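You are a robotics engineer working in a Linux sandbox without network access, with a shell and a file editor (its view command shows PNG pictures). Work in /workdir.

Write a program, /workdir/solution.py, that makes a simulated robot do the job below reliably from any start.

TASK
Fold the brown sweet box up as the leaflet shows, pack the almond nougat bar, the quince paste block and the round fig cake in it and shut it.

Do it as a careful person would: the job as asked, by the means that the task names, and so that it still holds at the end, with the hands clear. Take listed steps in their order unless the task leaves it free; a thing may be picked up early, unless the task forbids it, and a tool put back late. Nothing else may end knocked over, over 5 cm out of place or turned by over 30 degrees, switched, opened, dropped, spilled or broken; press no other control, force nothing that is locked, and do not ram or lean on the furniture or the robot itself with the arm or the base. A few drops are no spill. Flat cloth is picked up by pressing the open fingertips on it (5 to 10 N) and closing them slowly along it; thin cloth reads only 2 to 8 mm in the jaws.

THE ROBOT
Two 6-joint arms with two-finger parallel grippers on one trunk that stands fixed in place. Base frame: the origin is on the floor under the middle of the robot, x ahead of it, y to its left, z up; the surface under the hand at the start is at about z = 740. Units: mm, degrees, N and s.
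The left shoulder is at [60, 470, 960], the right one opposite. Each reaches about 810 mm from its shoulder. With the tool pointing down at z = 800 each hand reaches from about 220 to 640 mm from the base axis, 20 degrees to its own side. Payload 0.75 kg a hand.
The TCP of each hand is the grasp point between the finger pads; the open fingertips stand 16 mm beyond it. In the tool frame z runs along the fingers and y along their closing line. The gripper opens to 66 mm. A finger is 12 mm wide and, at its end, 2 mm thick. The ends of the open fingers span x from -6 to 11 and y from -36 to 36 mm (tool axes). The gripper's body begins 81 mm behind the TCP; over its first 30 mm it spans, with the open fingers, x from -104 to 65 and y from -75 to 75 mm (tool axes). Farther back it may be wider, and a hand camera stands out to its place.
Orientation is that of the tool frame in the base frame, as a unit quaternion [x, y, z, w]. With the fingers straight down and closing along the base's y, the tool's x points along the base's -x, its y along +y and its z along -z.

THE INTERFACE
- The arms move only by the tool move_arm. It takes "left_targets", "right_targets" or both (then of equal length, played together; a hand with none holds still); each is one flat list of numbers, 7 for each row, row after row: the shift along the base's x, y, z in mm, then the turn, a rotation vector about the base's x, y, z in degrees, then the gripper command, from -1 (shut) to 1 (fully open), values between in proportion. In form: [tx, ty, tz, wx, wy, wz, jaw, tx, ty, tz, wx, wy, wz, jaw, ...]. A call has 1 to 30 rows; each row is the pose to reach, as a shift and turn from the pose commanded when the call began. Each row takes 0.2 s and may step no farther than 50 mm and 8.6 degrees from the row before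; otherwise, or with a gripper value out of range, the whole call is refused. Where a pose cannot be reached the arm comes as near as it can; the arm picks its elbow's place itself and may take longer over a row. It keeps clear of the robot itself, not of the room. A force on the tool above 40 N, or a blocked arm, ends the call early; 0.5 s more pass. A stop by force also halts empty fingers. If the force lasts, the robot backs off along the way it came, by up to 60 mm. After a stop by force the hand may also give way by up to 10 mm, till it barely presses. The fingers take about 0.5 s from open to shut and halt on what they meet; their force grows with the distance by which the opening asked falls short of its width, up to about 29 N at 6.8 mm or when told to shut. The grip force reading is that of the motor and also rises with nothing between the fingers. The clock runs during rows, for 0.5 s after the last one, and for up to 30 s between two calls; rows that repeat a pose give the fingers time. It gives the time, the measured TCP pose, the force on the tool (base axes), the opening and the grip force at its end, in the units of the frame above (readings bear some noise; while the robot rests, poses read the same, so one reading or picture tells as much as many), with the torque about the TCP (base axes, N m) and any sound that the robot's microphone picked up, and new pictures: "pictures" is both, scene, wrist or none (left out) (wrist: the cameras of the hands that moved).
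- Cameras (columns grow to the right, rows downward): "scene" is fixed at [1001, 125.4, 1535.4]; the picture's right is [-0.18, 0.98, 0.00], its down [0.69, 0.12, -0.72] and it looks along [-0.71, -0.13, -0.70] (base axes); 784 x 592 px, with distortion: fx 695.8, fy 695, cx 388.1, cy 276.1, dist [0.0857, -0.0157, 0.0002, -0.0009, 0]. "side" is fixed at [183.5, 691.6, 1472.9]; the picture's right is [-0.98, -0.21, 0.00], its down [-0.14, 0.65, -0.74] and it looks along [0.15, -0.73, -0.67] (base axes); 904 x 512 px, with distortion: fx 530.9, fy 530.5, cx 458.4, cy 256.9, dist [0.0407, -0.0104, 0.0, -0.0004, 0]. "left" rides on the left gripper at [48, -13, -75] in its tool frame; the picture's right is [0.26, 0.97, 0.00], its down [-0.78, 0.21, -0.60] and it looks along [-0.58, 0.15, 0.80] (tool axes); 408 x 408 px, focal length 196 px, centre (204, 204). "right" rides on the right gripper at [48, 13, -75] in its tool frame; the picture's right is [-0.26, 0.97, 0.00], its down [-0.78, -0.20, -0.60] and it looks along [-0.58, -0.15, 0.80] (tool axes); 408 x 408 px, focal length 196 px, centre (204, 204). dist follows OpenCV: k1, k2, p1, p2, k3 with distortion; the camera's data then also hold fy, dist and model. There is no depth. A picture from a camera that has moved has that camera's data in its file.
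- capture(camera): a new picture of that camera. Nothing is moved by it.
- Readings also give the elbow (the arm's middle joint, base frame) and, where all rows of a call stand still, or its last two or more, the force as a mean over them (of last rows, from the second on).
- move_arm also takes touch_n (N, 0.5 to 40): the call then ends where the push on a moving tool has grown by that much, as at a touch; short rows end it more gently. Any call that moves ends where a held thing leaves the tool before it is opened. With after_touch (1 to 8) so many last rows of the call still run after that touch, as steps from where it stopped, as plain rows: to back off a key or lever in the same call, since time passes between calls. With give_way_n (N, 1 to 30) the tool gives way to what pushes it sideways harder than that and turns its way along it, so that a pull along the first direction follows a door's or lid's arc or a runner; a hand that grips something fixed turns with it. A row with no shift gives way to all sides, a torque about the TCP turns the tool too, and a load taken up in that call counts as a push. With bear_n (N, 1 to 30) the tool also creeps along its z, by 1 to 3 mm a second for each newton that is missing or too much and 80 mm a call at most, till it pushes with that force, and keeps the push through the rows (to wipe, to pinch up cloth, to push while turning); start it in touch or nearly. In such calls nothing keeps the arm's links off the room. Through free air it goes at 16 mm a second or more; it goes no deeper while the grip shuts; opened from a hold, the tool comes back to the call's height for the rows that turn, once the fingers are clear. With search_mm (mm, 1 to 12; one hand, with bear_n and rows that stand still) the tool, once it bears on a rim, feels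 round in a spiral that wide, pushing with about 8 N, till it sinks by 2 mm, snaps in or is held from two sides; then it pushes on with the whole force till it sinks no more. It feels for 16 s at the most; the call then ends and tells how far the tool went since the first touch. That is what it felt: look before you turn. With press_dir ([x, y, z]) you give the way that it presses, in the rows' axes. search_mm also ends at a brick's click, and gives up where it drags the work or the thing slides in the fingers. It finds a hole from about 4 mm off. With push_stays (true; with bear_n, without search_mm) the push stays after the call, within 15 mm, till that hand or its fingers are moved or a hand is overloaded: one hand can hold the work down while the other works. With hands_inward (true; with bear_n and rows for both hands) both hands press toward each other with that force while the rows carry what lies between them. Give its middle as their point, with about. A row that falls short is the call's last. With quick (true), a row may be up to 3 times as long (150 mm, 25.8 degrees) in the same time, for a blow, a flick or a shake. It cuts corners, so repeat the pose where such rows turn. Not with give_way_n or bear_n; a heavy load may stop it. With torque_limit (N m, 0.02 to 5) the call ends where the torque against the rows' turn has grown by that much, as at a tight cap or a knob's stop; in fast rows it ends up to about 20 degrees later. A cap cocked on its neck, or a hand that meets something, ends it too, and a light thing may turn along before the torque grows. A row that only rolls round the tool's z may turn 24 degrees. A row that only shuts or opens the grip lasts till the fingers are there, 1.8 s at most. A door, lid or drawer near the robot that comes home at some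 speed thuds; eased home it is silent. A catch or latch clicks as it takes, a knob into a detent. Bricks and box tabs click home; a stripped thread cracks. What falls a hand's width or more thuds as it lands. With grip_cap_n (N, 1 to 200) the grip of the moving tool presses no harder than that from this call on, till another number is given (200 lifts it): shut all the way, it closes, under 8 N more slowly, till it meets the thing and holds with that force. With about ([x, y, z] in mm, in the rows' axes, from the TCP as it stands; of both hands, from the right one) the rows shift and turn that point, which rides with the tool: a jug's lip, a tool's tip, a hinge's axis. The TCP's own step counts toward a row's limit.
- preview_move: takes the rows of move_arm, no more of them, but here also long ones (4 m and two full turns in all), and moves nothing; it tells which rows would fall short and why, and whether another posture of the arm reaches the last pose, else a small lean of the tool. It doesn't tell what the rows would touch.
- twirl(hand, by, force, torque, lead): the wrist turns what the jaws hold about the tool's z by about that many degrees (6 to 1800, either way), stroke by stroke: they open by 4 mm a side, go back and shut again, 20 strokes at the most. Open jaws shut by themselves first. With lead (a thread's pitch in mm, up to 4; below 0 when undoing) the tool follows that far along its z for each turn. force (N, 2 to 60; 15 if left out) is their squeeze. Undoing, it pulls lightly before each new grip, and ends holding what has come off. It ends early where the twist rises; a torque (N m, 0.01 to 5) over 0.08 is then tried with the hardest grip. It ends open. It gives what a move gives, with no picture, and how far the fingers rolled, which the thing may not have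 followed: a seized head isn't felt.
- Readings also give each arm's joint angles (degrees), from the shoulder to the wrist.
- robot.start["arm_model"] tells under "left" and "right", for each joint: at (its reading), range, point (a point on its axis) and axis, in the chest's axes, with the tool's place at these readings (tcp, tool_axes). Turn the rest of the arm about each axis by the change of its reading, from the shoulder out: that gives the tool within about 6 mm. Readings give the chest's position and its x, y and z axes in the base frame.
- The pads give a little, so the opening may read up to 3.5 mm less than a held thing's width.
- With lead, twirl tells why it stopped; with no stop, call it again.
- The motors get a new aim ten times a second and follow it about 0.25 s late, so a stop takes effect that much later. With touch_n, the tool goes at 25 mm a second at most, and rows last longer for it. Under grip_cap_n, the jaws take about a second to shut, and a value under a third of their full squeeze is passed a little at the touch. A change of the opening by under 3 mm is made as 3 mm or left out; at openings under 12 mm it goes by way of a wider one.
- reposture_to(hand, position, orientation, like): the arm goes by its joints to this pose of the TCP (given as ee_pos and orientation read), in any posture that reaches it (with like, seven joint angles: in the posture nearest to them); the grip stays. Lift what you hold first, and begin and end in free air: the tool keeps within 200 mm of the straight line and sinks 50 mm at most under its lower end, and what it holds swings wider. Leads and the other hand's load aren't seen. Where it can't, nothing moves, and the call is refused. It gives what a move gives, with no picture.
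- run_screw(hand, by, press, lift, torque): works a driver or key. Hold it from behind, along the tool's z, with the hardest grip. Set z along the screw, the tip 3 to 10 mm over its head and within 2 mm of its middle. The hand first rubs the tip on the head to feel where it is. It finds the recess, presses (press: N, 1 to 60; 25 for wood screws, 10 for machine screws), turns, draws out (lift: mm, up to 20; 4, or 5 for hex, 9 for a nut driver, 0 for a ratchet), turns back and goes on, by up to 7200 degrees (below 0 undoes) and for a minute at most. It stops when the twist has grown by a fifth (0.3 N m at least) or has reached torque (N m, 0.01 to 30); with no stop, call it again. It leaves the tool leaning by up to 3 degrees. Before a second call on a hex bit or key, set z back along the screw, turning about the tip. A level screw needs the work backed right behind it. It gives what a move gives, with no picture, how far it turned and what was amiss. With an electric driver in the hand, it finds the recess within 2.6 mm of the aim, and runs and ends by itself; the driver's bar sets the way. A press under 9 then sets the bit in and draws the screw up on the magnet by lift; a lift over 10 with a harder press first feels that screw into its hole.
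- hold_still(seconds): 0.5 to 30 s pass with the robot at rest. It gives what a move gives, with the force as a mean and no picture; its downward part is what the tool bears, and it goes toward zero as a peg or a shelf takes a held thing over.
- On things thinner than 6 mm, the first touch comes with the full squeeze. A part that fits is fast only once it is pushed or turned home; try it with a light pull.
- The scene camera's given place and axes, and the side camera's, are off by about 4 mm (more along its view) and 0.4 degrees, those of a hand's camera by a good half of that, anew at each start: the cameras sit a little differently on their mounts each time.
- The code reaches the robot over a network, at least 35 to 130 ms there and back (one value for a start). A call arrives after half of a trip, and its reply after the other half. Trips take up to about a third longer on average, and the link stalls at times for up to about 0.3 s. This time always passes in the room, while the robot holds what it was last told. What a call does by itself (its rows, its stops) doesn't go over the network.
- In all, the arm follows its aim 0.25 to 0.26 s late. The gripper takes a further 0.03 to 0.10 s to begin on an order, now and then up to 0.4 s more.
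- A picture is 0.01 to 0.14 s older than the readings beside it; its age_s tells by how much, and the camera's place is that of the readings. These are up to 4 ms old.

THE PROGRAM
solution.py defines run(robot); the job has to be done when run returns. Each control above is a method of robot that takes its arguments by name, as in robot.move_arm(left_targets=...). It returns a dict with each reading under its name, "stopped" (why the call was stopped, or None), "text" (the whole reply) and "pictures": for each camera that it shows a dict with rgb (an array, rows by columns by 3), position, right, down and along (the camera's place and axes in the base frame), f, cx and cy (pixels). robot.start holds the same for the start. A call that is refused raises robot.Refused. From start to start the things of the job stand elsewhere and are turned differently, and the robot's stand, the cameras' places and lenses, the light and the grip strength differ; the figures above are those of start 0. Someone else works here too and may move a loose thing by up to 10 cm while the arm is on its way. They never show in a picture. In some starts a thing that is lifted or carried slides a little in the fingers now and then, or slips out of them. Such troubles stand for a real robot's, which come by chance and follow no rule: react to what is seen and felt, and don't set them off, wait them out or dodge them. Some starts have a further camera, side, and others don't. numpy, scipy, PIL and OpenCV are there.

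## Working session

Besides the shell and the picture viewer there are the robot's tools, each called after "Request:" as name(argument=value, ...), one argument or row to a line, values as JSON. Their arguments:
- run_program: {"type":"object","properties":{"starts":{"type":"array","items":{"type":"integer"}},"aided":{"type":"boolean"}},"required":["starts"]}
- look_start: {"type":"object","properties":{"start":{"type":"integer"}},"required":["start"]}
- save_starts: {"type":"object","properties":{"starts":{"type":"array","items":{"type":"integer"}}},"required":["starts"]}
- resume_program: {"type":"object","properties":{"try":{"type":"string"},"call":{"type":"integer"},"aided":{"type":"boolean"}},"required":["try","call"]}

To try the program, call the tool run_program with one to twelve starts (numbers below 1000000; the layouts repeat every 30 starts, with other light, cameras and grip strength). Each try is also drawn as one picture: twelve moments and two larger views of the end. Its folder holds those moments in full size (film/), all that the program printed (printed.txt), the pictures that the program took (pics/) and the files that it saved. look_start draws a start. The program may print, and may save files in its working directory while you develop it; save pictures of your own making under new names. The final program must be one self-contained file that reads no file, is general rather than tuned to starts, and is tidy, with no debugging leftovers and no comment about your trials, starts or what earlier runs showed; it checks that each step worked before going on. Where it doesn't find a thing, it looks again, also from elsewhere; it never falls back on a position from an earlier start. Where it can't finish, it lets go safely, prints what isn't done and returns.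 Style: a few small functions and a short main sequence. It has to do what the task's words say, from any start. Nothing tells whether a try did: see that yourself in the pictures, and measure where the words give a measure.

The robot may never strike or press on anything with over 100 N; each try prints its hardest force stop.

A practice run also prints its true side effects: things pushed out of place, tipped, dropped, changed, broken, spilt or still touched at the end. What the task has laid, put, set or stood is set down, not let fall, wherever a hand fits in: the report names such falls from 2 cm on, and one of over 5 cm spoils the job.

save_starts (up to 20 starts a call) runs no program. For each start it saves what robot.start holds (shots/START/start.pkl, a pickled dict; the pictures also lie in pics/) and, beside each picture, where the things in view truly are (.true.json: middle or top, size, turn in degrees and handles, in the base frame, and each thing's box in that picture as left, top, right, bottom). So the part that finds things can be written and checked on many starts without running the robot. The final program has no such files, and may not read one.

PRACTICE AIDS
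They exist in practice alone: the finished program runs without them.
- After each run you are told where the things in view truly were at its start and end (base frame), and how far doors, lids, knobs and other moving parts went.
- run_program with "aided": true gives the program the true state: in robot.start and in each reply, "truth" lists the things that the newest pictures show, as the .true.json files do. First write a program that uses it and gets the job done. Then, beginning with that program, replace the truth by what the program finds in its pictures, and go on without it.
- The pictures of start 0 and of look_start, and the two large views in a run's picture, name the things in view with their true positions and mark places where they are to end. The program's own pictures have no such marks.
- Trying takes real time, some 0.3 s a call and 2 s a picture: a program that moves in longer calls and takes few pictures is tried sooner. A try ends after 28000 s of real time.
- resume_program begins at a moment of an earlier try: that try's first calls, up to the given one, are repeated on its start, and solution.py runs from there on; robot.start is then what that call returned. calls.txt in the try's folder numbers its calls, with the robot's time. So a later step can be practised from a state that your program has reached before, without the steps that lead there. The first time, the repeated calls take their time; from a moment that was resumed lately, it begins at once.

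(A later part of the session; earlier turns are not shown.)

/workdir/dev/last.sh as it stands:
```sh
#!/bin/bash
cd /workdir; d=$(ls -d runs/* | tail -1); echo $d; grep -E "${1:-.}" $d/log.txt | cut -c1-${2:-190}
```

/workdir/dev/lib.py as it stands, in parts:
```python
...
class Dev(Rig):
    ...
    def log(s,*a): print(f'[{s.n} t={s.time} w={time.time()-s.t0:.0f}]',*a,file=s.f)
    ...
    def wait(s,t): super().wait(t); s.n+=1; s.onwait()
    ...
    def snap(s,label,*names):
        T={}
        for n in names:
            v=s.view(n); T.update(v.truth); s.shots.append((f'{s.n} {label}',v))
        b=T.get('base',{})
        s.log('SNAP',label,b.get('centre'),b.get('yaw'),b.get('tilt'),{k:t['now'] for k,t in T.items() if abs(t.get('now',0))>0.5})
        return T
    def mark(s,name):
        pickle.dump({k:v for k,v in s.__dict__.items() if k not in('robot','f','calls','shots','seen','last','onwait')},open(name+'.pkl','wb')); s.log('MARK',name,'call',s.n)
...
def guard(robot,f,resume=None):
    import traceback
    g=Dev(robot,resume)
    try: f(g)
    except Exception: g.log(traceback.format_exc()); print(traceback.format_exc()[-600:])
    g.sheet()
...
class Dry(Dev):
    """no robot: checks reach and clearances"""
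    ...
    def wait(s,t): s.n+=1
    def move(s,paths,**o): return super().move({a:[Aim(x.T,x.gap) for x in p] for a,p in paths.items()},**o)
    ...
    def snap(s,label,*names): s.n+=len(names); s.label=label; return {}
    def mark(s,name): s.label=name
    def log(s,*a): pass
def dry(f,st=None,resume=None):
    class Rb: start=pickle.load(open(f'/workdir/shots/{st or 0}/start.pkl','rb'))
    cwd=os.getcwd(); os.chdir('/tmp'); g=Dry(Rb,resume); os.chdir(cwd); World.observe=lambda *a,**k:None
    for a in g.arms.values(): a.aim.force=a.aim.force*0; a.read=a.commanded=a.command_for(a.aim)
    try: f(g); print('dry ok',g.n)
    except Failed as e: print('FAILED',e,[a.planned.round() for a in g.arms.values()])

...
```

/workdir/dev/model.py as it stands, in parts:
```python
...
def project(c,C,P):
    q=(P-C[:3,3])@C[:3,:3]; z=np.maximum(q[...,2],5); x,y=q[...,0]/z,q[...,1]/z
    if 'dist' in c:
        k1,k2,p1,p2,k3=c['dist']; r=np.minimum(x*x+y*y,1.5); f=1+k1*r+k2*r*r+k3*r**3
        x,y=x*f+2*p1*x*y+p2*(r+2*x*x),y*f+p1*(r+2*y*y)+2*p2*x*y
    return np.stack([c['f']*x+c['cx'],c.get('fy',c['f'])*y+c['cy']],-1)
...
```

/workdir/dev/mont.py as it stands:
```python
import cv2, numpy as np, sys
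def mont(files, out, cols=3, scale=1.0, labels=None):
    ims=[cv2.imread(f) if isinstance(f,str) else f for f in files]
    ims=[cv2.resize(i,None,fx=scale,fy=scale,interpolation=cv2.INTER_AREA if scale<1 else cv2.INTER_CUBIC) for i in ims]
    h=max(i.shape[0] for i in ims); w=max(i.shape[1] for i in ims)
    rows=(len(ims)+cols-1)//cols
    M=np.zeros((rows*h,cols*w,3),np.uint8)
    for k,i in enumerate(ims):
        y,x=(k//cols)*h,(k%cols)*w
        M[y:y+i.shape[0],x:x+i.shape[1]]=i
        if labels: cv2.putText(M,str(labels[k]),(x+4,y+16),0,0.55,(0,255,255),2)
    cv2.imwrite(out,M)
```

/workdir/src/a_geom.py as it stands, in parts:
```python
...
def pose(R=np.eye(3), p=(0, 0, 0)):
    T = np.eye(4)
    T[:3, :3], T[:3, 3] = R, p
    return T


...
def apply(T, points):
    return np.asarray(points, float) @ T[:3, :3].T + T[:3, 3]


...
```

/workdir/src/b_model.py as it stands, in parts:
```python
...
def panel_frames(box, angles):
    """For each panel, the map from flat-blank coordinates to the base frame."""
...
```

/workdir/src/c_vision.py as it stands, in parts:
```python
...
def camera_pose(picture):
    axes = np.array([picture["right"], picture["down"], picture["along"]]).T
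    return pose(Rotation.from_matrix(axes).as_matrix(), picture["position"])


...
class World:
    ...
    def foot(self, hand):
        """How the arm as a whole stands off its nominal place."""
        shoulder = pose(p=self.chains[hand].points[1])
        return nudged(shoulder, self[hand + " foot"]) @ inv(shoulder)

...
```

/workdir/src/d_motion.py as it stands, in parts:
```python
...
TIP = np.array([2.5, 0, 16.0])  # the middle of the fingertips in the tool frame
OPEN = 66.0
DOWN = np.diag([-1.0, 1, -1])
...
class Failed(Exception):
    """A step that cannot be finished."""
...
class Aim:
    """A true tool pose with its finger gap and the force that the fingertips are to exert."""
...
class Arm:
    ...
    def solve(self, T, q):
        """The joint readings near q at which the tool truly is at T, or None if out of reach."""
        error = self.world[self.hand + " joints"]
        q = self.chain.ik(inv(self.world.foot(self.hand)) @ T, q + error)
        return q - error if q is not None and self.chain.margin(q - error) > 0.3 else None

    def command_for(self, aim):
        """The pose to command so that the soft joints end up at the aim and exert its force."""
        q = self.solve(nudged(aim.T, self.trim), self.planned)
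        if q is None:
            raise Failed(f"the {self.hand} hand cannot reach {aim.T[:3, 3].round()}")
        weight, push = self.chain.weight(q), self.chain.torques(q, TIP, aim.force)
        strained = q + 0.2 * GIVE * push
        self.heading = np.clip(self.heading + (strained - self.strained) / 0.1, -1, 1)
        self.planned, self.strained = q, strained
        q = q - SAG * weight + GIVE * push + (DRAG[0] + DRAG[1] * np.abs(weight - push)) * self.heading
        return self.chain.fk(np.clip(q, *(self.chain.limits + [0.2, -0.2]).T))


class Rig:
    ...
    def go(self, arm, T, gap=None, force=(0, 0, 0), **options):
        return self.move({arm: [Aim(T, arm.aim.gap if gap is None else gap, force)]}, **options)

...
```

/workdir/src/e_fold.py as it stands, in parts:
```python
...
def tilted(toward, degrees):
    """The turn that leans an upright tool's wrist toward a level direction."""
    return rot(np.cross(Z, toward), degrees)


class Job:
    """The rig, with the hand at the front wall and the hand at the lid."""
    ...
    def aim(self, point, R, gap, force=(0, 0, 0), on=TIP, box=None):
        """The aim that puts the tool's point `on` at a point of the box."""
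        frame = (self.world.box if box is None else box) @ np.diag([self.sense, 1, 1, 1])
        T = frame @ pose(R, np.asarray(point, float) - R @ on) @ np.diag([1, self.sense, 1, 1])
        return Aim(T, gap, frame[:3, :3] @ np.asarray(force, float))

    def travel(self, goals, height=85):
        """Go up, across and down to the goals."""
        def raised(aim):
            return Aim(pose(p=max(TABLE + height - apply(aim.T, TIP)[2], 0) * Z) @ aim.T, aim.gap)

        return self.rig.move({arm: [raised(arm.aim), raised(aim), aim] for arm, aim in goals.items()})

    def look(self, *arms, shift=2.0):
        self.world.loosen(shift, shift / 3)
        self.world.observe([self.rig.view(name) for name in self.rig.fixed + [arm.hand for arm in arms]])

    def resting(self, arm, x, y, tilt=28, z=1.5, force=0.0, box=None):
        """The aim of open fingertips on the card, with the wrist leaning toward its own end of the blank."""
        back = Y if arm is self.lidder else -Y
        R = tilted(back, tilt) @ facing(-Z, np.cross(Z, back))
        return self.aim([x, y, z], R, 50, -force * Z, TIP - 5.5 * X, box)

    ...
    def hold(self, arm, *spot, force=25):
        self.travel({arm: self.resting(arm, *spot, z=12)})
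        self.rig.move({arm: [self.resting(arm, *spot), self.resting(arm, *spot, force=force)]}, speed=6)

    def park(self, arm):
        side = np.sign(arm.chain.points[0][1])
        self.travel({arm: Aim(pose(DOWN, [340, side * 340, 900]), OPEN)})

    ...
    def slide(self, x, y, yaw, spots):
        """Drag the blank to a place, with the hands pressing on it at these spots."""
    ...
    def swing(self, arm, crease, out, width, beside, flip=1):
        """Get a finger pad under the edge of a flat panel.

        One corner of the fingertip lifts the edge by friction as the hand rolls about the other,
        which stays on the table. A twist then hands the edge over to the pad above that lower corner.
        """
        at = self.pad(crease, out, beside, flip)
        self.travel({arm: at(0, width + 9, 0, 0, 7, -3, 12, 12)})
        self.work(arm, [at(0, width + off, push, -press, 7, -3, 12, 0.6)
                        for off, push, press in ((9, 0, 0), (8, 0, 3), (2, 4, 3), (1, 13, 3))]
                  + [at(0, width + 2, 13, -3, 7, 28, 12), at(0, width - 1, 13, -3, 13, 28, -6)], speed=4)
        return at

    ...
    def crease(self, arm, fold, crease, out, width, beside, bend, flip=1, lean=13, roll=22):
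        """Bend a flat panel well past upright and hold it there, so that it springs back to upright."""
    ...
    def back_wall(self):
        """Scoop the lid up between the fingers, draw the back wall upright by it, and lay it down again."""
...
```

View /workdir/m1.png

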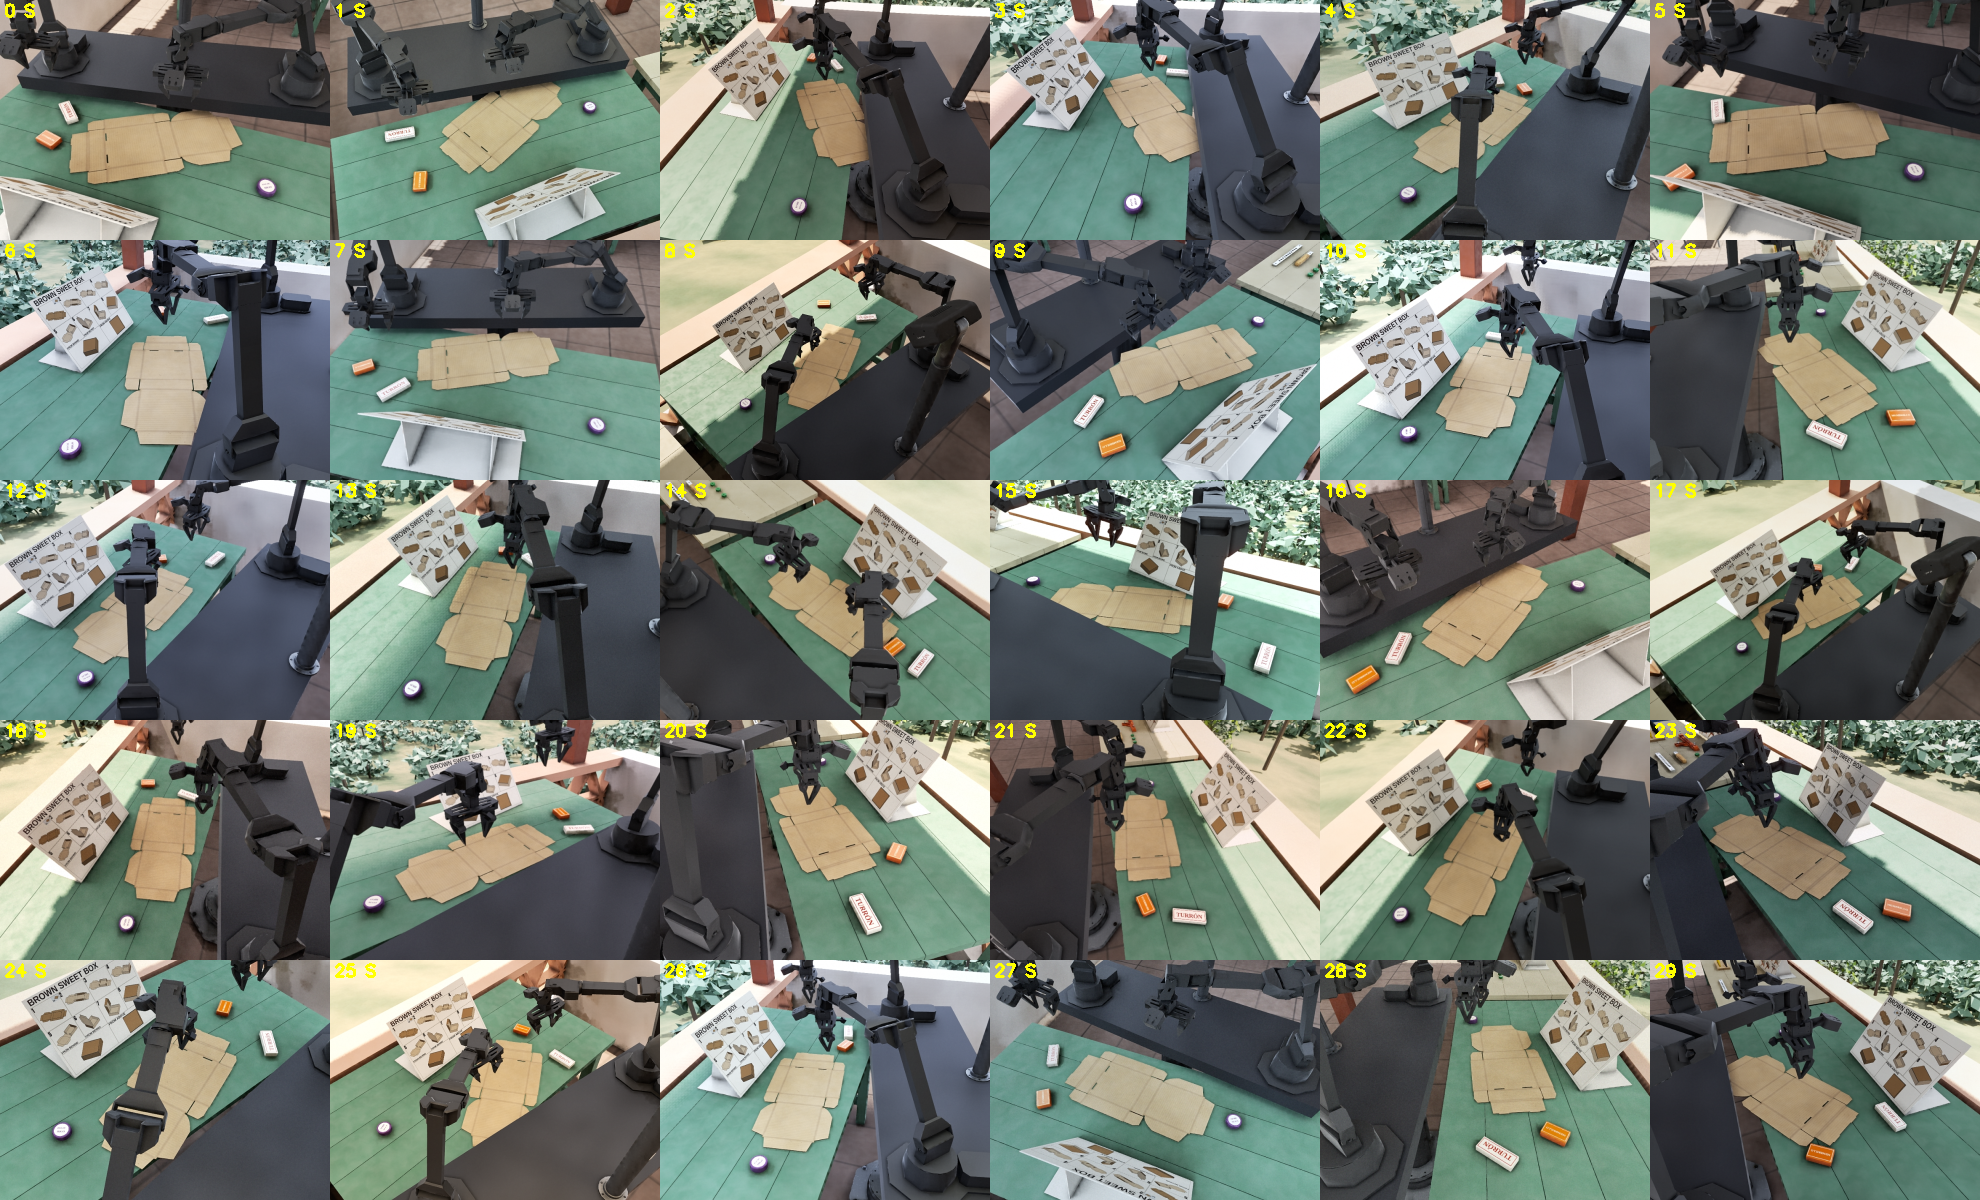

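```bash
cd /workdir && python - <<'E'
s=open('src/d_motion.py').read()
s=s.replace('''    def command_for(self, aim):''','''    def posture(self, T):
        """The joint readings, with the elbow up and the wrist unflipped, that put the tool at T, or None."""
        x, y, _ = T[:3, 3] - self.chain.points[0]
        for roll in (0, 120, -120):
            q = self.solve(T, np.array([np.degrees(np.arctan2(y, x)) * self.chain.axes[0, 2], 30, 90, 0, 60, roll]))
            if q is not None and q[4] > 0:
                return q
        return None

    def at(self, q):
        return self.world.foot(self.hand) @ self.chain.fk(q + self.world[self.hand + " joints"])

    def command_for(self, aim):''')
open('src/d_motion.py','w').write(s)
s=open('src/e_fold.py').read()
i=s.index('    def travel(');k=s.index('    def look(')
s=s[:i]+'''    def travel(self, goals, height=85):
        """Stop pushing, then go up, across by the joints, and down to the goals."""
        def raised(T):
            return pose(p=max(TABLE + height - apply(T, TIP)[2], 0) * Z) @ T

        paths = {}
        for arm, goal in goals.items():
            here, gap = arm.aim.T, arm.aim.gap
            ends = arm.solve(raised(here), arm.planned), arm.posture(raised(goal.T))
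            if any(q is None for q in ends):
                raise Failed(f"the {arm.hand} hand has no way to {goal.T[:3, 3].round()}")
            paths[arm] = [Aim(here, gap)] + [Aim(raised(arm.at(q)), g) for q, g in zip(
                np.linspace(*ends, 4), np.linspace(gap, goal.gap, 4))] + [goal]
        return self.rig.move(paths)

'''+s[k:]
s+='''
    def carry(self, arm, start, end, width):
        """Take a sweet from one tool pose to another."""
        up = pose(p=30 * Z)
        self.travel({arm: Aim(up @ start, OPEN)})
        self.rig.go(arm, start, speed=8)
        self.rig.go(arm, start, 0, rest=2, grip_cap_n=5)
        self.travel({arm: Aim(up @ end, 0)})
        self.rig.go(arm, end, speed=6, rest=1)
        self.rig.go(arm, end, min(width + 14, OPEN), rest=2)
        self.rig.go(arm, up @ up @ end, speed=12, grip_cap_n=200)
'''
s=s.replace("for off, push, press in ((9, 0, 0), (8, 0, 3), (2, 4, 3), (1, 13, 3))]","for off, push, press in ((9, 0, 0), (8, 0, 4), (2, 5, 4), (1, 13, 4))]").replace("[at(0, width + 2, 13, -3, 7, 28, 12), at(0, width - 1, 13, -3, 13, 28, -6)]","[at(0, width + 2, 13, -4, 7, 28, 12), at(0, width - 1, 13, -4, 13, 28, -6)]")
open('src/e_fold.py','w').write(s)
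E
cat > solution.py <<'E'
import sys; sys.path.insert(0,'/workdir/dev')
from lib import *
def main(g):
    j=Job(g); F,H=j.fronter,j.lidder
    on=lambda x,y,yaw,z=0: pose(rot(Z,yaw)@DOWN,[x,y,TABLE+20+z])
    j.carry(H,on(417,405,0),on(420,540,0),54); g.snap('fig','left')
    j.hold(F,0,20,25); j.travel({H:j.resting(H,0,340,10,z=110)}); j.look(H); g.mark('held')
    j.back_wall()
    j.travel({H:j.resting(H,0,250,10,z=60)}); g.snap('free','scene'); g.mark('back')
    j.slide(370,-150,0,{F:(0,-20,20),H:(0,250,10)}); g.mark('slid')
    j.travel({H:j.resting(H,0,380,10,z=110)}); j.hold(F,-20,185); g.snap('held','scene'); j.look(H)
    j.crease(H,'wingR',[87,280,0],X,44.5,Y,168,-1,25); j.look(H); g.mark('wingR')
    j.slide(430,-260,0,{F:(0,170),H:(0,330,20)})
    j.hold(F,20,190); j.look(H); g.mark('slid2')
    j.crease(H,'wingL',[-87,280,0],-X,44.5,Y,162,-1,22,18); j.look(H); g.mark('wingL')
    j.crease(H,'flap',[0,332.5,0],Y,44,-X,122,1,32,8); j.look(H); g.mark('flap')
    j.slide(390,-50,0,{F:(0,-20,20),H:(0,230,10)}); g.mark('slid3')
    j.park(F); B=g.world.box
    inside=lambda x,y,yaw: B@pose(rot(Z,yaw)@DOWN,[x,y,21.5])
    j.carry(H,on(420,540,0),inside(-45,-20,0),54); g.snap('fig','left'); j.park(H)
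    j.carry(F,on(310,-535,56),inside(0,48,0),42); g.snap('bar','right')
    j.carry(F,on(449,-585,-19),inside(35,-20,0),48); g.snap('quince','right')
    j.look(F); j.park(F)
    g.snap('end','scene','side'); g.mark('packed')
P='/workdir/runs/030_start19/held.pkl'
def run(robot): guard(robot,main,P)
if __name__=='__main__': Dry.verbose=0; dry(main,19,P)
E
python solution.py
```

```text
dry 241 wingR r [76. 50. 33.] q [34. 39. 90. 40. 41. 94.] {'rB:sideR': 5, 'rB:top': 3, 'rB:inner': 3, 'rB:front': 4}
dry 252 slid2 l [-93. 266.  17.] q [ 56.  37. 101.  38.  14. 101.] {'lq5': 11}
dry 273 flap r [  2. -15.  16.] q [ 17.  30. 110.  34.  40.  80.] {'llim': 4}
dry 274 flap r [-41. 226.  12.] q [ 47.  43.  85.  23.  41. 119.] {'llim': 3}
FAILED the left hand has no way to [345. -70. 793.] [array([-11.,  27., 117.,  -1.,  37., -11.]), array([ 24.,  -0., 122.,   1.,  60.,  23.])]
```

```bash
cd /workdir && sed -i 's/j.slide(390,-50,0,{F:(0,-20,20),H:(0,230,10)})/j.slide(385,0,0,{F:(0,-20,20),H:(0,260,20)})/' solution.py && python solution.py
```

```text
dry 241 wingR r [76. 50. 33.] q [34. 39. 90. 40. 41. 94.] {'rB:sideR': 5, 'rB:top': 3, 'rB:inner': 3, 'rB:front': 4}
dry 252 slid2 l [-93. 266.  17.] q [ 56.  37. 101.  38.  14. 101.] {'lq5': 11}
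FAILED the right hand has no way to [385.  48. 793.] [array([ 25.,  -1., 123.,  -1.,  58.,  25.]), array([-15.,  16., 140.,   1.,  27., -72.])]
```

```bash
cd /workdir && sed -i 's/j.slide(385,0,0,/j.slide(355,-35,0,/' solution.py && python solution.py
```

```text
dry 241 wingR r [76. 50. 33.] q [34. 39. 90. 40. 41. 94.] {'rB:sideR': 5, 'rB:top': 3, 'rB:inner': 3, 'rB:front': 4}
dry 252 slid2 l [-93. 266.  17.] q [ 56.  37. 101.  38.  14. 101.] {'lq5': 11}
dry ok 315
```

Request:
resume_program(
  try="030_start19",
  call=182,
  aided=true,
)

```text
start 19: the program ran to its end; ended at 579 s after 103 calls; force stops 0; side effects: fig cake on the floor; fig cake was dropped, not set down; round fig cake was let fall 72 cm into its place; picture: runs/033_start19/film.png
truly, at the start (base frame, mm): brown sweet box middle [404.0, -196.0, 741.0], turned -3.0 degrees; almond nougat bar middle [308.0, -535.0, 750.0], turned -124.0 degrees; brown sweet box inside top [404.0, -194.0, 743.0], turned -3.0 degrees; quince paste block middle [447.0, -585.0, 751.0], turned -19.0 degrees; round fig cake middle [399.0, 275.0, 751.0], turned 48.0 degrees; brown sweet box left lid wing middle [307.0, 54.0, 741.0], turned to 0.0 degrees (shut 90.0, open 0.0); brown sweet box left back ear middle [292.0, -68.0, 741.0], turned to 0.0 degrees (shut 90.0, open 0.0); brown sweet box lid middle [415.0, 45.0, 741.0], turned to 0.0 degrees (shut 90.0, open 0.0); brown sweet box back wall middle [409.0, -72.0, 741.0], turned to -0.0 degrees (shut 90.0, open 0.0); brown sweet box left side middle [286.0, -190.0, 741.0], turned to 0.0 degrees (shut 90.0, open 0.0); brown sweet box lid flap middle [420.0, 159.0, 741.0], turned to 0.0 degrees (shut 90.0, open 0.0); brown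 sweet box right lid wing middle [523.0, 44.0, 741.0], turned to 0.0 degrees (shut 90.0, open 0.0); brown sweet box right back ear middle [527.0, -79.0, 741.0], turned to 0.0 degrees (shut 90.0, open 0.0); brown sweet box inner wall middle [395.0, -378.0, 741.0], turned to -0.0 degrees (shut 90.0, open 0.0); brown sweet box wall top middle [396.0, -349.0, 741.0], turned to -0.0 degrees (shut 90.0, open 0.0); brown sweet box front wall middle [398.0, -319.0, 741.0], turned to -0.0 degrees (shut 90.0, open 0.0)
truly, at the end (base frame, mm): brown sweet box middle [372.0, -43.0, 741.0], turned 1.0 degrees; almond nougat bar middle [308.0, -535.0, 750.0], turned -124.0 degrees; brown sweet box inside top [372.0, -42.0, 743.0], turned 1.0 degrees; quince paste block middle [447.0, -585.0, 751.0], turned -19.0 degrees; brown sweet box left side middle [279.0, -45.0, 768.0], turned to 88.6 degrees (shut 90.0, open 0.0); brown sweet box inner wall middle [373.0, -133.0, 770.0], turned to 103.0 degrees (shut 90.0, open 0.0); brown sweet box wall top middle [373.0, -137.0, 795.0], turned to 76.0 degrees (shut 90.0, open 0.0); brown sweet box front wall middle [374.0, -140.0, 768.0], turned to 89.7 degrees (shut 90.0, open 0.0); brown sweet box left back ear middle [306.0, 56.0, 769.0], turned to 75.9 degrees (shut 90.0, open 0.0); brown sweet box right side middle [464.0, -41.0, 768.0], turned to 88.5 degrees (shut 90.0, open 0.0); brown sweet box back wall middle [369.0, 80.0, 742.0], turned to 0.0 degrees (shut 90.0, open 0.0); brown sweet box right back ear middle [433.0, 58.0, 769.0], turned to 77.2 degrees (shut 90.0, open 0.0); brown sweet box left lid wing middle [279.0, 199.0, 766.0], turned to 87.8 degrees (shut 90.0, open 0.0); brown sweet box lid middle [367.0, 198.0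, 745.0], turned to 2.4 degrees (shut 90.0, open 0.0); brown sweet box right lid wing middle [455.0, 202.0, 766.0], turned to 86.7 degrees (shut 90.0, open 0.0); brown sweet box lid flap middle [365.0, 297.0, 770.0], turned to 66.2 degrees (shut 90.0, open 0.0)
truly, parts that move: brown sweet box left lid wing turns from 90 (shut) to 0 (open) degrees: 0 at the start, 0 to 153.6 on the way, 87.8 at the end; brown sweet box left back ear turns from 90 (shut) to 0 (open) degrees: 0 at the start, 0 to 89.5 on the way, 75.9 at the end; brown sweet box lid turns from 90 (shut) to 0 (open) degrees: 0 at the start, 0 to 43.3 on the way, 2.4 at the end; brown sweet box back wall turns from 90 (shut) to 0 (open) degrees: -0 at the start, -0 to 88.2 on the way, 0 at the end; brown sweet box left side turns from 90 (shut) to 0 (open) degrees: 0 at the start, 0 to 89.9 on the way, 88.6 at the end; brown sweet box lid flap turns from 90 (shut) to 0 (open) degrees: 0 at the start, -3.4 to 118.2 on the way, 66.2 at the end; brown sweet box right lid wing turns from 90 (shut) to 0 (open) degrees: 0 at the start, 0 to 152.8 on the way, 86.7 at the end; brown sweet box right back ear turns from 90 (shut) to 0 (open) degrees: 0 at the start, 0 to 89.5 on the way, 77.2 at the end
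^^^^
  File "/workdir/src/d_motion.py", line 129, in go
    return self.move({arm: [Aim(T, arm.aim.gap if gap is None else gap, force)]}, **options)
           ~~~~~~~~~^^^^^^^^^^^^^^^^^^^^^^^^^^^^^^^^^^^^^^^^^^^^^^^^^^^^^^^^^^^^^^^^^^^^^^^^
  File "/workdir/src/d_motion.py", line 107, in move
    rows[arm] += [(arm.command_for(step), step.gap) for step in steps]
                   ~~~~~~~~~~~~~~~^^^^^^
  File "/workdir/src/d_motion.py", line 79, in command_for
    raise Failed(f"the {self.hand} hand cannot reach {aim.T[:3, 3].round()}")
lib.Failed: the left hand cannot reach [332. -65. 763.]
```

```bash
cd /workdir && bash dev/last.sh "SNAP|LOOK|MARK|\[(18|19|20).*  l |Error|Fail|stop" 230 | sed "s/'//g; s/\.0,/,/g; s/\(earF.\|front\|inner\|side.\)\(: \|=\)[-0-9.\/?]*,\? \?//g"
```

```text
runs/033_start19
[183 t=369.1 w=4]   l 11 tip [ 37.6 406.6  32.8] miss [1.4 1.  0.6] w 66.1 0.1 F [-0.1 -0.6  1.3]  
[184 t=370.5 w=6]   l 4 tip [ 37.8 406.8   1.9] miss [ 1.6  1.2 -0.3] w 66.1 0.2 F [ 0.7 -0.1  1.1]  
[185 t=373.4 w=10]   l 3 tip [ 36.7 407.4   0.9] miss [ 0.5  1.8 -1.4] w 48.3 5.8 F [-0.1  0.8  0.8]  
[186 t=376.8 w=16]   l 14 tip [ 44.1 540.4  31.2] miss [ 1.5 -0.2 -0.9] w 48.3 5.7 F [ 2.  -1.   0.2]  
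[187 t=378.8 w=20]   l 7 tip [ 39.6 539.9   0.4] miss [-3.  -0.6 -1.7] w 48.3 6.3 F [-0.4 -0.7  1.2]  
[188 t=380.0 w=22]   l 3 tip [ 39.6 540.1   0.4] miss [-3.  -0.4 -1.7] w 66.1 0.0 F [-0.8 -0.9  1.8]  [heard: thud]
[189 t=381.8 w=24]   l 6 tip [ 42.6 541.3  60.5] miss [ 0.   0.7 -1.6] w 66.1 0.1 F [-0.5  0.3 -2.6]  
[190 t=381.8 w=25] SNAP fig [384, -1, 741.0] 1.0 0 {top: 80.9, earBL: 76.3, earBR: 77.5}
[193 t=392.5 w=37]   l 21 tip [ -0.6 333.2 109.7] miss [-0.6 -1.4 -1.2] w 50.2 0.1 F [ 3.4  0.1 -1.8]  
[196 t=392.5 w=40] LOOK box [388.8  -0.2   1.5] err [ 4.  -0.1  0.2] top=85/80.9 earBR=75/77.5 earBL=71/76.3
[196 t=392.5 w=40] MARK held call 196
[197 t=397.8 w=46]   l 20 tip [ -0.1 352.1  15.4] miss [-1.1 -0.   1.2] w 65.0 0.1 F [0.9 0.  2.1]  
[198 t=402.3 w=52]   l 19 tip [ -8.6 343.7   8.4] miss [-0.  -1.  -0.3] w 66.1 3.1 F [-5.6  8.7  3.2]  
[199 t=406.3 w=58]   l 17 tip [  0.8 326.1  32.1] miss [ 0.8  0.9 -0.4] w 65.0 0.1 F [ 1.5  0.6 -2.7]  
[200 t=408.8 w=61]   l 9 tip [  0.6 267.  113.3] miss [ 0.6  1.  -0.2] w 16.0 0.6 F [-2.5  2.   2.1]  
[201 t=410.4 w=64]   l 5 tip [  1.  269.9 108.1] miss [ 1.  -0.6 -0. ] w 1.9 33.1 F [ 2.7 -0.2  1.4]  
[203 t=410.4 w=65] SNAP in [385, 0, 741.0] 1.0 0 {flap: 1.3, lid: 25.4, earBL: 76.4, earBR: 77.7, back: 12.9, top: 80.9}
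[204 t=413.9 w=71]   l 13 tip [ -2.9 207.2 174.2] miss [ -2.9   2.8 -11.8] w 3.8 13.7 F [  0.7  -4.1 -16.3]  
[205 t=413.9 w=72] SNAP 60 [383, 1, 742.0] 2.0 0 {flap: -3.4, lid: 43.1, earBL: 79.2, earBR: 79.6, back: 24.2, top: 77.2}
[206 t=417.8 w=80]   l 16 tip [ -1.3  58.  212.7] miss [-1.3 -1.5 -0.2] w 3.4 13.4 F [-6.3  8.6 -7.7]  
[209 t=417.8 w=87] SNAP back [383, 0, 741.0] 2.0 0 {flap: -2.9, back: 88.2, lid: 15.5, earBL: 89.5, earBR: 89.5, top: 75.6}
[211 t=425.3 w=97] SNAP half [383, 0, 741.0] 2.0 0 {flap: -1.5, lid: 15.5, earBL: 81.7, earBR: 81.7, back: 27.6, top: 75.6}
[213 t=428.9 w=103] SNAP flat [383, 0, 741.0] 2.0 0 {flap: -1.4, earBL: 76.4, earBR: 77.7, top: 75.6, lid: 0.9}
[215 t=434.4 w=111] SNAP free [383, 0, 741.0] 2.0 0 {lid: 5.6, earBL: 76.4, earBR: 77.7, back: 0.8, top: 75.6, flap: -1.4}
[215 t=434.4 w=111] MARK back call 215
[221 t=444.5 w=129] LOOK box [ 375.2 -143.9    0.1] err [ 5.3 -0.1 -0. ] top=85/76.0 lid=0/3.2 earBR=75/77.3 earBL=72/76.1
[221 t=444.5 w=129] MARK slid call 221
[225 t=455.3 w=138] SNAP held [370, -144, 742.0] 0.0 0 {earBL: 76.1, top: 76, }
[228 t=455.3 w=140] LOOK box [ 375.4 -143.3    0.6] err [5.6 0.8 0.4] top=85/76.0 earBR=75/77.3 earBL=72/76.1
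[232 t=466.9 w=158] SNAP raised [376, -141, 742.0] 3.0 0 {wingR: 46.1, earBL: 76.1, earBR: 77.3, top: 76, }
[235 t=470.4 w=168] SNAP bent [376, -141, 742.0] 3.0 0 {wingR: 152.8, earBL: 76.1, earBR: 77.3, top: 76, }
[239 t=476.8 w=175] LOOK box [ 381.1 -140.     2.9] err [5.2 0.5 0.3] top=85/76.0 earBR=75/77.3 wingR=89/86.8 earBL=72/76.1
[239 t=476.8 w=175] MARK wingR call 239
[245 t=487.3 w=191] LOOK box [ 418.1 -252.7   -1.8] err [5.4 0.8 0.3] top=85/76.0 lid=0/2.4 earBR=75/77.8 wingR=89/86.7 earBL=72/76.4
[250 t=492.9 w=197] LOOK box [ 418.2 -252.7   -1.8] err [5.5 0.9 0.4] top=85/76.0 earBR=75/77.7 wingR=89/86.7 earBL=71/76.4
[250 t=492.9 w=197] MARK slid2 call 250
[254 t=504.6 w=214] SNAP raised [411, -254, 742.0] -3.0 0 {wingL: 47.6, wingR: 86.7, earBR: 77.6, earBL: 76.4, top: 76, }
[257 t=508.1 w=224] SNAP bent [411, -254, 742.0] -3.0 0 {wingL: 153.6, wingR: 86.7, earBR: 77.6, earBL: 76.4, top: 76, }
[261 t=514.5 w=230] LOOK box [ 417.1 -252.6   -2.1] err [5.9 0.9 0.4] top=85/76.0 earBR=75/77.6 wingR=89/86.7 earBL=71/76.4 wingL=95/87.9
[261 t=514.5 w=230] MARK wingL call 261
[265 t=528.3 w=249] SNAP raised [411, -254, 742.0] -3.0 0 {flap: 54.5, wingR: 86.7, earBR: 77.6, earBL: 76.4, wingL: 87.9, top: 76, }
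[268 t=530.6 w=257] SNAP bent [411, -254, 742.0] -3.0 0 {flap: 118.2, wingR: 86.7, earBR: 77.6, wingL: 87.9, earBL: 76.4, top: 76, }
[272 t=536.1 w=262] LOOK box [ 417.1 -253.6   -2.2] err [5.8 0.  0.4] top=85/76.0 flap=67/66.6 earBR=75/77.6 wingR=89/86.7 earBL=71/76.4 wingL=94/87.9
[272 t=536.1 w=262] MARK flap call 272
[279 t=551.6 w=286] LOOK box [376.5 -43.8   1.2] err [ 5.  -0.6  0.1] top=85/76.0 lid=0/2.4 flap=67/66.2 earBR=75/77.2 wingR=89/86.7 earBL=71/75.9 w
[279 t=551.6 w=286] MARK slid3 call 279
    raise Failed(f"the {self.hand} hand cannot reach {aim.T[:3, 3].round()}")
lib.Failed: the left hand cannot reach [332. -65. 763.]
```

```bash
cd /workdir
cat > dev/top.py <<'E'
import sys; sys.path.insert(0,'/workdir/dev')
from lib import *
def topview(p,cam=None,mm=4):
    ys,xs=np.meshgrid(np.arange(900,-900,-mm),np.arange(1100,0,-mm)); P=np.stack([xs,ys,0*xs+740.],-1)
    cam=camera_pose(p) if cam is None else cam
    uv=project(p,cam,P).astype(np.float32)
    return cv2.remap(p['rgb'][:,:,::-1].copy(),uv[...,0],uv[...,1],cv2.INTER_LINEAR)
if __name__=='__main__':
  ims=[];lab=[]
  for i in range(30):
    s=pickle.load(open(f'shots/{i}/start.pkl','rb'))
    a,b=[topview(s['pictures'][n],mm=5) for n in('scene','side')]
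    def sc(im): f=im.astype(float)+12; return (f.max(2)>90)+3*((np.log(f[...,1]/f[...,2])>.08)&(f[...,1]>f[...,0])&(f.max(2)>60))
    im=np.where((sc(a)>=sc(b))[...,None],a,b).copy()
    for x in range(200,1100,200): cv2.line(im,(0,(1100-x)//5),(360,(1100-x)//5),(0,255,255),1)
    for y in(-600,-400,0,400,600): cv2.line(im,((900-y)//5,0),((900-y)//5,220),(0,255,255),1)
    ims.append(im); lab.append(str(i))
  mont(ims,'m1.png',5,1,lab)
E
python dev/top.py
```

```text
(no output)
```

View /workdir/m1.png

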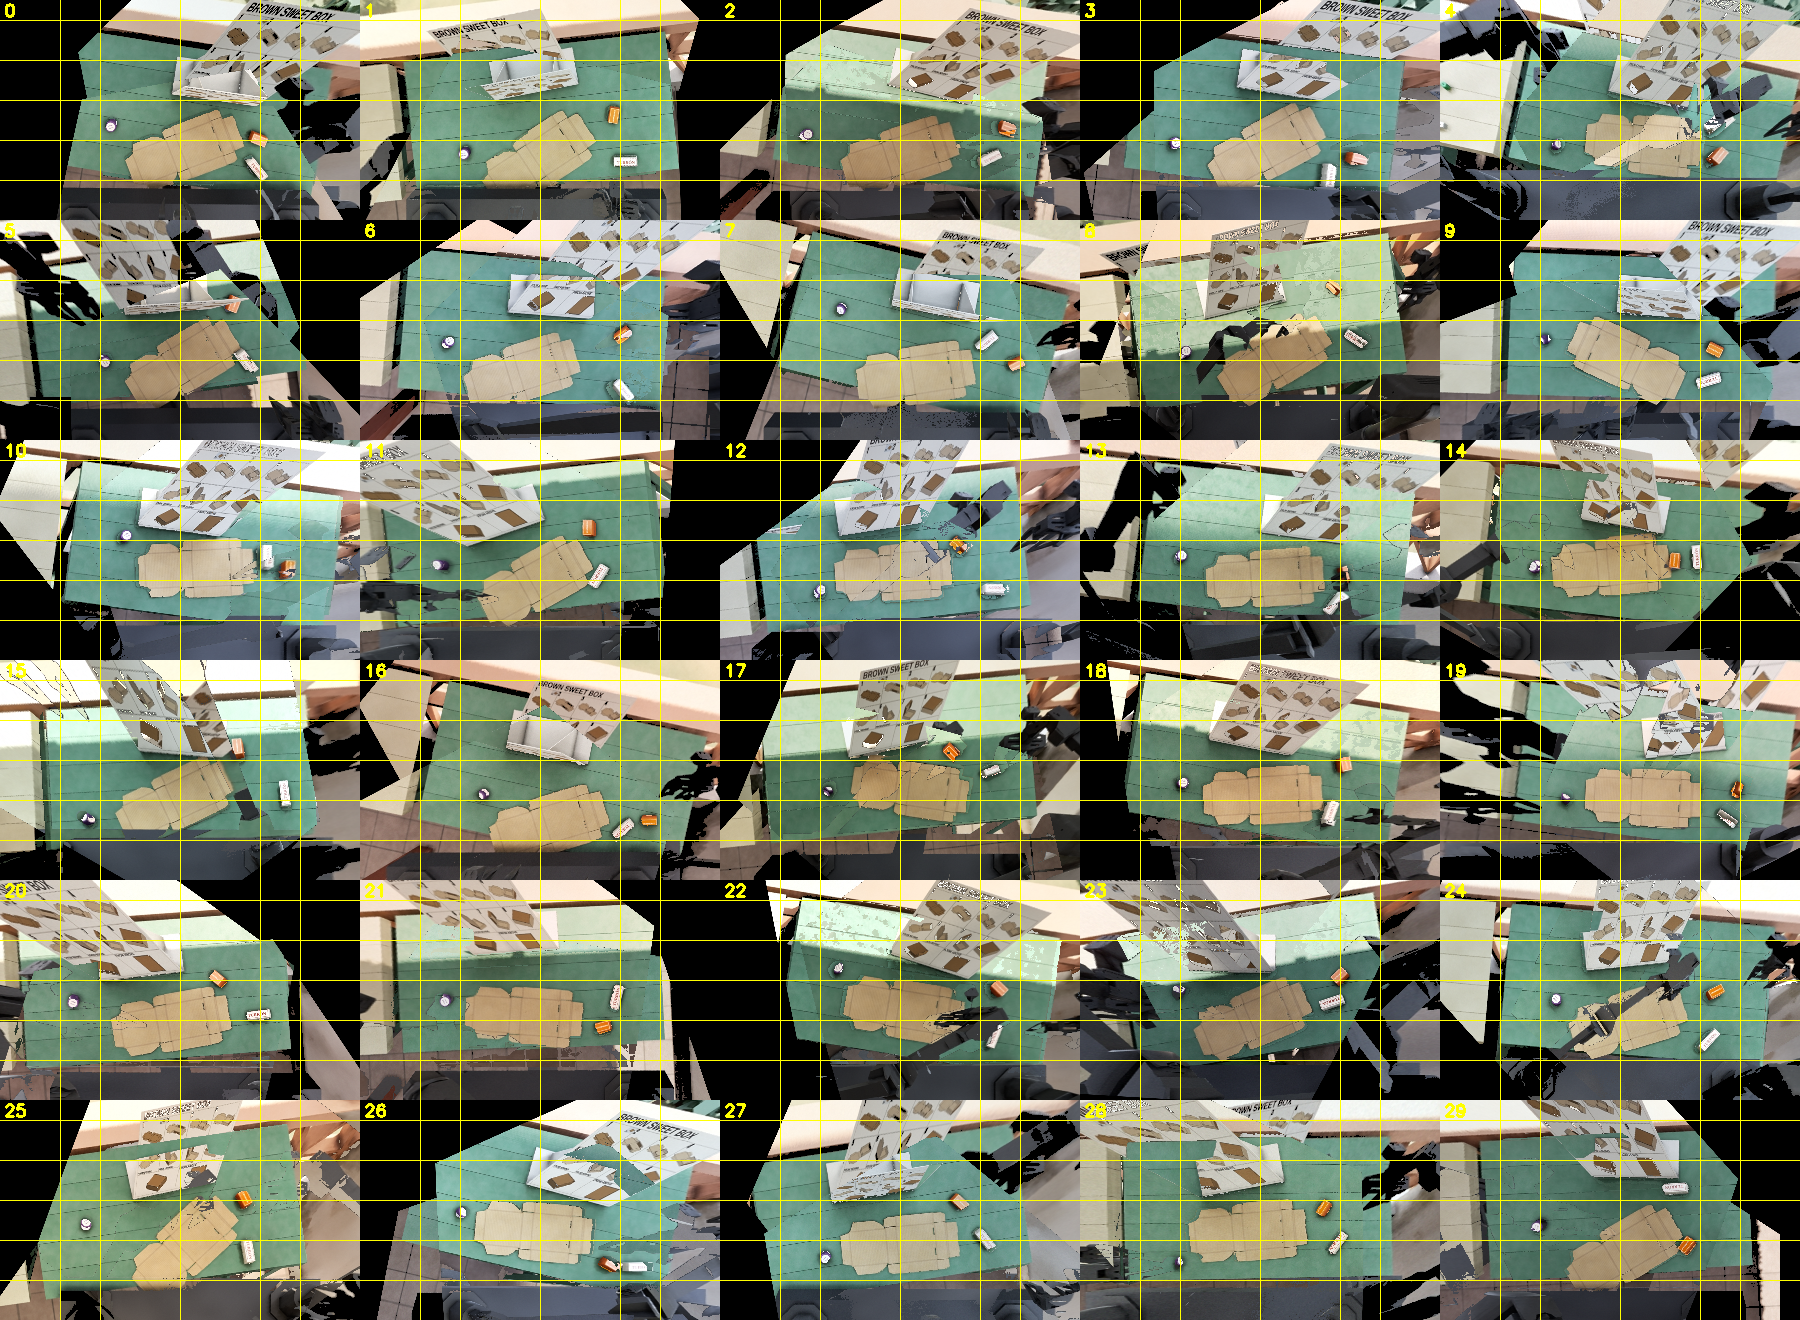

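```bash
cd /workdir
cat >> src/e_fold.py <<'E'

    def poke(self, arm, point, lean, gap=0, force=(0, 0, 0)):
        """The aim of a hand that leans toward its own end of the box, with its lower fingertip at a point."""
        back = Y if arm is self.lidder else -Y
        return self.aim(point, tilted(back, lean) @ DOWN, gap, force, TIP + gap / 2 * back)

    def lift_lid(self):
        arm = self.lidder

        def on_flap(angle, off=0, radius=18):
            return self.poke(arm, outside("flap", radius, off, back=0.42 * angle, lid=0.58 * angle, flap=72),
                             np.interp(angle, [30, 95], [48, 35]))

        self.travel({arm: on_flap(2, 14, 24), self.fronter: self.poke(self.fronter, [0, -108, 32], 50)})
        self.rig.move({arm: [on_flap(0)], self.fronter: [self.poke(self.fronter, [0, -98.5, 32], 50)]}, speed=5)
        self.rig.move({arm: [on_flap(angle) for angle in np.linspace(5, 40, 5)]}, speed=10)
        self.rig.snap("40", "scene")
        self.rig.move({arm: [on_flap(angle) for angle in np.linspace(50, 95, 5)]}, speed=14)
        self.rig.wait(2)
        self.rig.snap("95", "scene")
        self.rig.move({arm: [on_flap(angle, 6) for angle in np.linspace(85, 20, 5)]})
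        self.rig.snap("rest", "scene")
        self.rig.move({arm: [self.poke(arm, 96.5 * Y + rot(X, angle) @ (radius * Y), 55)
                             for angle, radius in ((15, 200), (40, 180), (65, 160), (85, 140))]}, speed=14)
        self.rig.snap("behind", "scene")
        self.rig.move({arm: [self.poke(arm, [0, 104, 80], 55), self.poke(arm, [0, 103, 42], 55, 20)]}, speed=8)
        self.rig.snap("low", "scene")

    def shut(self):
        H, F = self.lidder, self.fronter

        def roll(opening):
            return self.poke(H, [0, 98, 40], opening + 11.5, OPEN, -2 * Y)

        def on_flap(opening, flap, off=0):
            return self.poke(F, outside("flap", 26, off, back=90, lid=90 - opening, flap=flap), 50)

        self.rig.move({H: [roll(44)]}, speed=3, rest=3)
        self.rig.snap("44", "scene", "side")
        self.rig.move({H: [roll(a) for a in np.linspace(42, 24, 8)]})
        self.rig.snap("24", "scene", F.hand)
        self.rig.move({F: [self.poke(F, [0, -130, 70], 50), self.poke(F, [0, -125, 115], 50), on_flap(24, 60, 10)]}, speed=12)
        self.rig.move({F: [on_flap(24, a) for a in np.linspace(65, 106, 5)]}, speed=3)
        self.rig.snap("flap", "scene", F.hand)
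        steps = np.linspace(22, 10, 7)
        self.rig.move({F: [on_flap(a, 106) for a in steps], H: [roll(a) for a in steps]}, speed=4)
        self.rig.snap("in", "scene", F.hand)
        self.rig.move({F: [self.poke(F, [0, -104, 66], 45), self.poke(F, [0, -104, 105], 25), self.poke(F, [0, -78, 100], 15)]}, speed=10)
        self.rig.snap("off", "scene")
        self.rig.move({F: [self.poke(F, [0, -80, 55], 15), self.poke(F, [0, -80, 54], 15, 0, -8 * Z)], H: [roll(3)] * 2}, speed=4)
        self.rig.wait(3)
        self.rig.snap("pressed", "scene", F.hand)


def outside(panel, radius, off=0, **angles):
    """A point outside a panel's middle line, in the box frame, so far from its crease."""
    return apply(panel_frames(np.eye(4), angles)[panel], PANELS[panel][1] + [0, radius, -CARD / 2 - off])
E
cat > solution.py <<'E'
import sys; sys.path.insert(0,'/workdir/dev')
from lib import *
def main(g):
    j=Job(g); F,H=j.fronter,j.lidder
    on=lambda x,y,yaw,z=0: pose(rot(Z,yaw)@DOWN,[x,y,TABLE+20+z])
    j.park(H); B=g.world.box
    inside=lambda x,y,yaw: B@pose(rot(Z,yaw)@DOWN,[x,y,21.5])
    j.carry(F,on(310,-535,56),inside(0,48,0),42); g.snap('bar','right')
    j.carry(F,on(449,-585,-19),inside(35,-20,0),48); g.snap('quince','right')
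    j.look(F); g.mark('packed')
    j.lift_lid(); g.mark('lifted')
    j.shut(); g.mark('shut')
    g.move({H:[j.poke(H,[0,112,60],20,OPEN)]},speed=5); g.snap('H off','scene'); j.park(H); j.park(F); g.wait(5)
    g.snap('end','scene','side')
P='/workdir/runs/033_start19/slid3.pkl'
def run(robot): guard(robot,main,P)
if __name__=='__main__': Dry.verbose=2; dry(main,19,P)
E
python solution.py
```

```text
dry 280  l [-23. 383. 153.] q [ 25.  -2. 122.  -1.  58.  24.] {}
dry 281  r [ -65. -480.   89.] q [-12.   0. 136.   2.  46. -65.] {}
dry 282  r [ -78. -493.   33.] q [-15.  10. 139.   1.  34. -72.] {}
dry 283  r [ -78. -492.    3.] q [-15.  16. 140.   1.  27. -72.] {}
dry 284  r [ -78. -492.    3.] q [-15.  16. 140.   1.  27. -72.] {}
dry 285  r [19. 13. 97.] q [52. 46. 57.  1. 78. 46.] {}
dry 286  r [-3. 52. 42.] q [56. 56. 49.  1. 76. 54.] {}
dry 287  r [-3. 52. 12.] q [56. 59. 50.  1. 73. 54.] {}
dry 288  r [-3. 52. 12.] q [56. 59. 50.  1. 73. 54.] {}
dry 289  r [ 2. 58. 94.] q [56. 52. 47.  1. 80. 54.] {}
dry 291 bar r [  60. -544.   69.] q [-17.  24. 105.   1.  54.   1.] {}
dry 292 bar r [  60. -544.   35.] q [-17.  28. 106.   1.  49.   1.] {}
dry 293 bar r [  60. -544.    5.] q [-17.  32. 106.   1.  45.   1.] {}
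dry 294 bar r [  60. -544.    5.] q [-17.  32. 106.   1.  45.   1.] {}
dry 295 bar r [ 32. -16.  41.] q [49. 48. 64.  1. 69. 47.] {}
dry 296 bar r [ 32. -16.  11.] q [49. 51. 65.  1. 66. 47.] {}
dry 297 bar r [ 32. -16.  11.] q [49. 51. 65.  1. 66. 47.] {}
dry 298 bar r [ 38. -10.  91.] q [49. 44. 62.  1. 73. 47.] {}
dry 303 packed l [  7. 355.  29.] q [ -0.  29. 129.  73.  51. -63.] {}
dry 304 packed l [  5. 337.  20.] q [  3.  31. 128.  76.  50. -64.] {'lf:flap': -7, 'rf:front': -4, 'rf:top': 0, 'rf:inner': 0}
dry 305 packed l [  6. 279. 163.] q [ 14.   7. 125.  61.  52. -27.] {'lf:flap': -6, 'rf:front': -4, 'rf:top': 0, 'rf:inner': 0}
dry 307 40 l [  2.  99. 232.] q [43. 15. 91. 32. 52. 28.] {'rf:front': -4, 'rf:top': 0, 'rf:inner': 0}
dry 310 95 l [  2. 329.  90.] q [  5.  17. 130.  68.  53. -48.] {'rf:front': -4, 'rf:top': 0, 'rf:inner': 0}
dry 312 rest l [  3. 103. 149.] q [ 37.  22. 110.  84.  41. -29.] {'rf:front': -4, 'rf:top': 0, 'rf:inner': 0}
dry 314 behind l [ 3. 91. 58.] q [ 38.  36. 109.  99.  41. -48.] {'rf:front': -4, 'rf:top': 0, 'rf:inner': 0}
dry 316 lifted l [ 5. 71. 88.] q [ 40.  34. 106.  97.  40. -43.] {'rf:front': -4, 'rf:top': 0, 'rf:inner': 0}
dry 319 44 l [ 3. 64. 69.] q [46. 34. 95. 49. 32.  8.] {'rf:front': -4, 'rf:top': 0, 'rf:inner': 0}
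dry 322 24 r [  5. -94. 129.] q [ 26.  20. 115.  75.  50. -32.] {}
dry 323 24 r [  4. -70. 109.] q [ 29.  25. 113.  79.  47. -35.] {}
dry 326 flap r [  4. -83.  63.] q [ 28.  31. 114.  85.  47. -45.] {}
dry 329 in r [  4. -72. 108.] q [42. 25. 95. 16. 53. 31.] {}
dry 331 off r [  3. -80.  58.] q [41. 30. 98. 18. 46. 27.] {}
dry 335 shut l [ 6. 78. 90.] q [49. 33. 86. 18. 45. 38.] {}
dry 337 H off l [-29. 386. 149.] q [ 25.  -2. 123.  -1.  58.  24.] {}
dry 338 H off r [ -43. -297.  149.] q [ 24.  -1. 122.   1.  61.  23.] {}
dry ok 341
```

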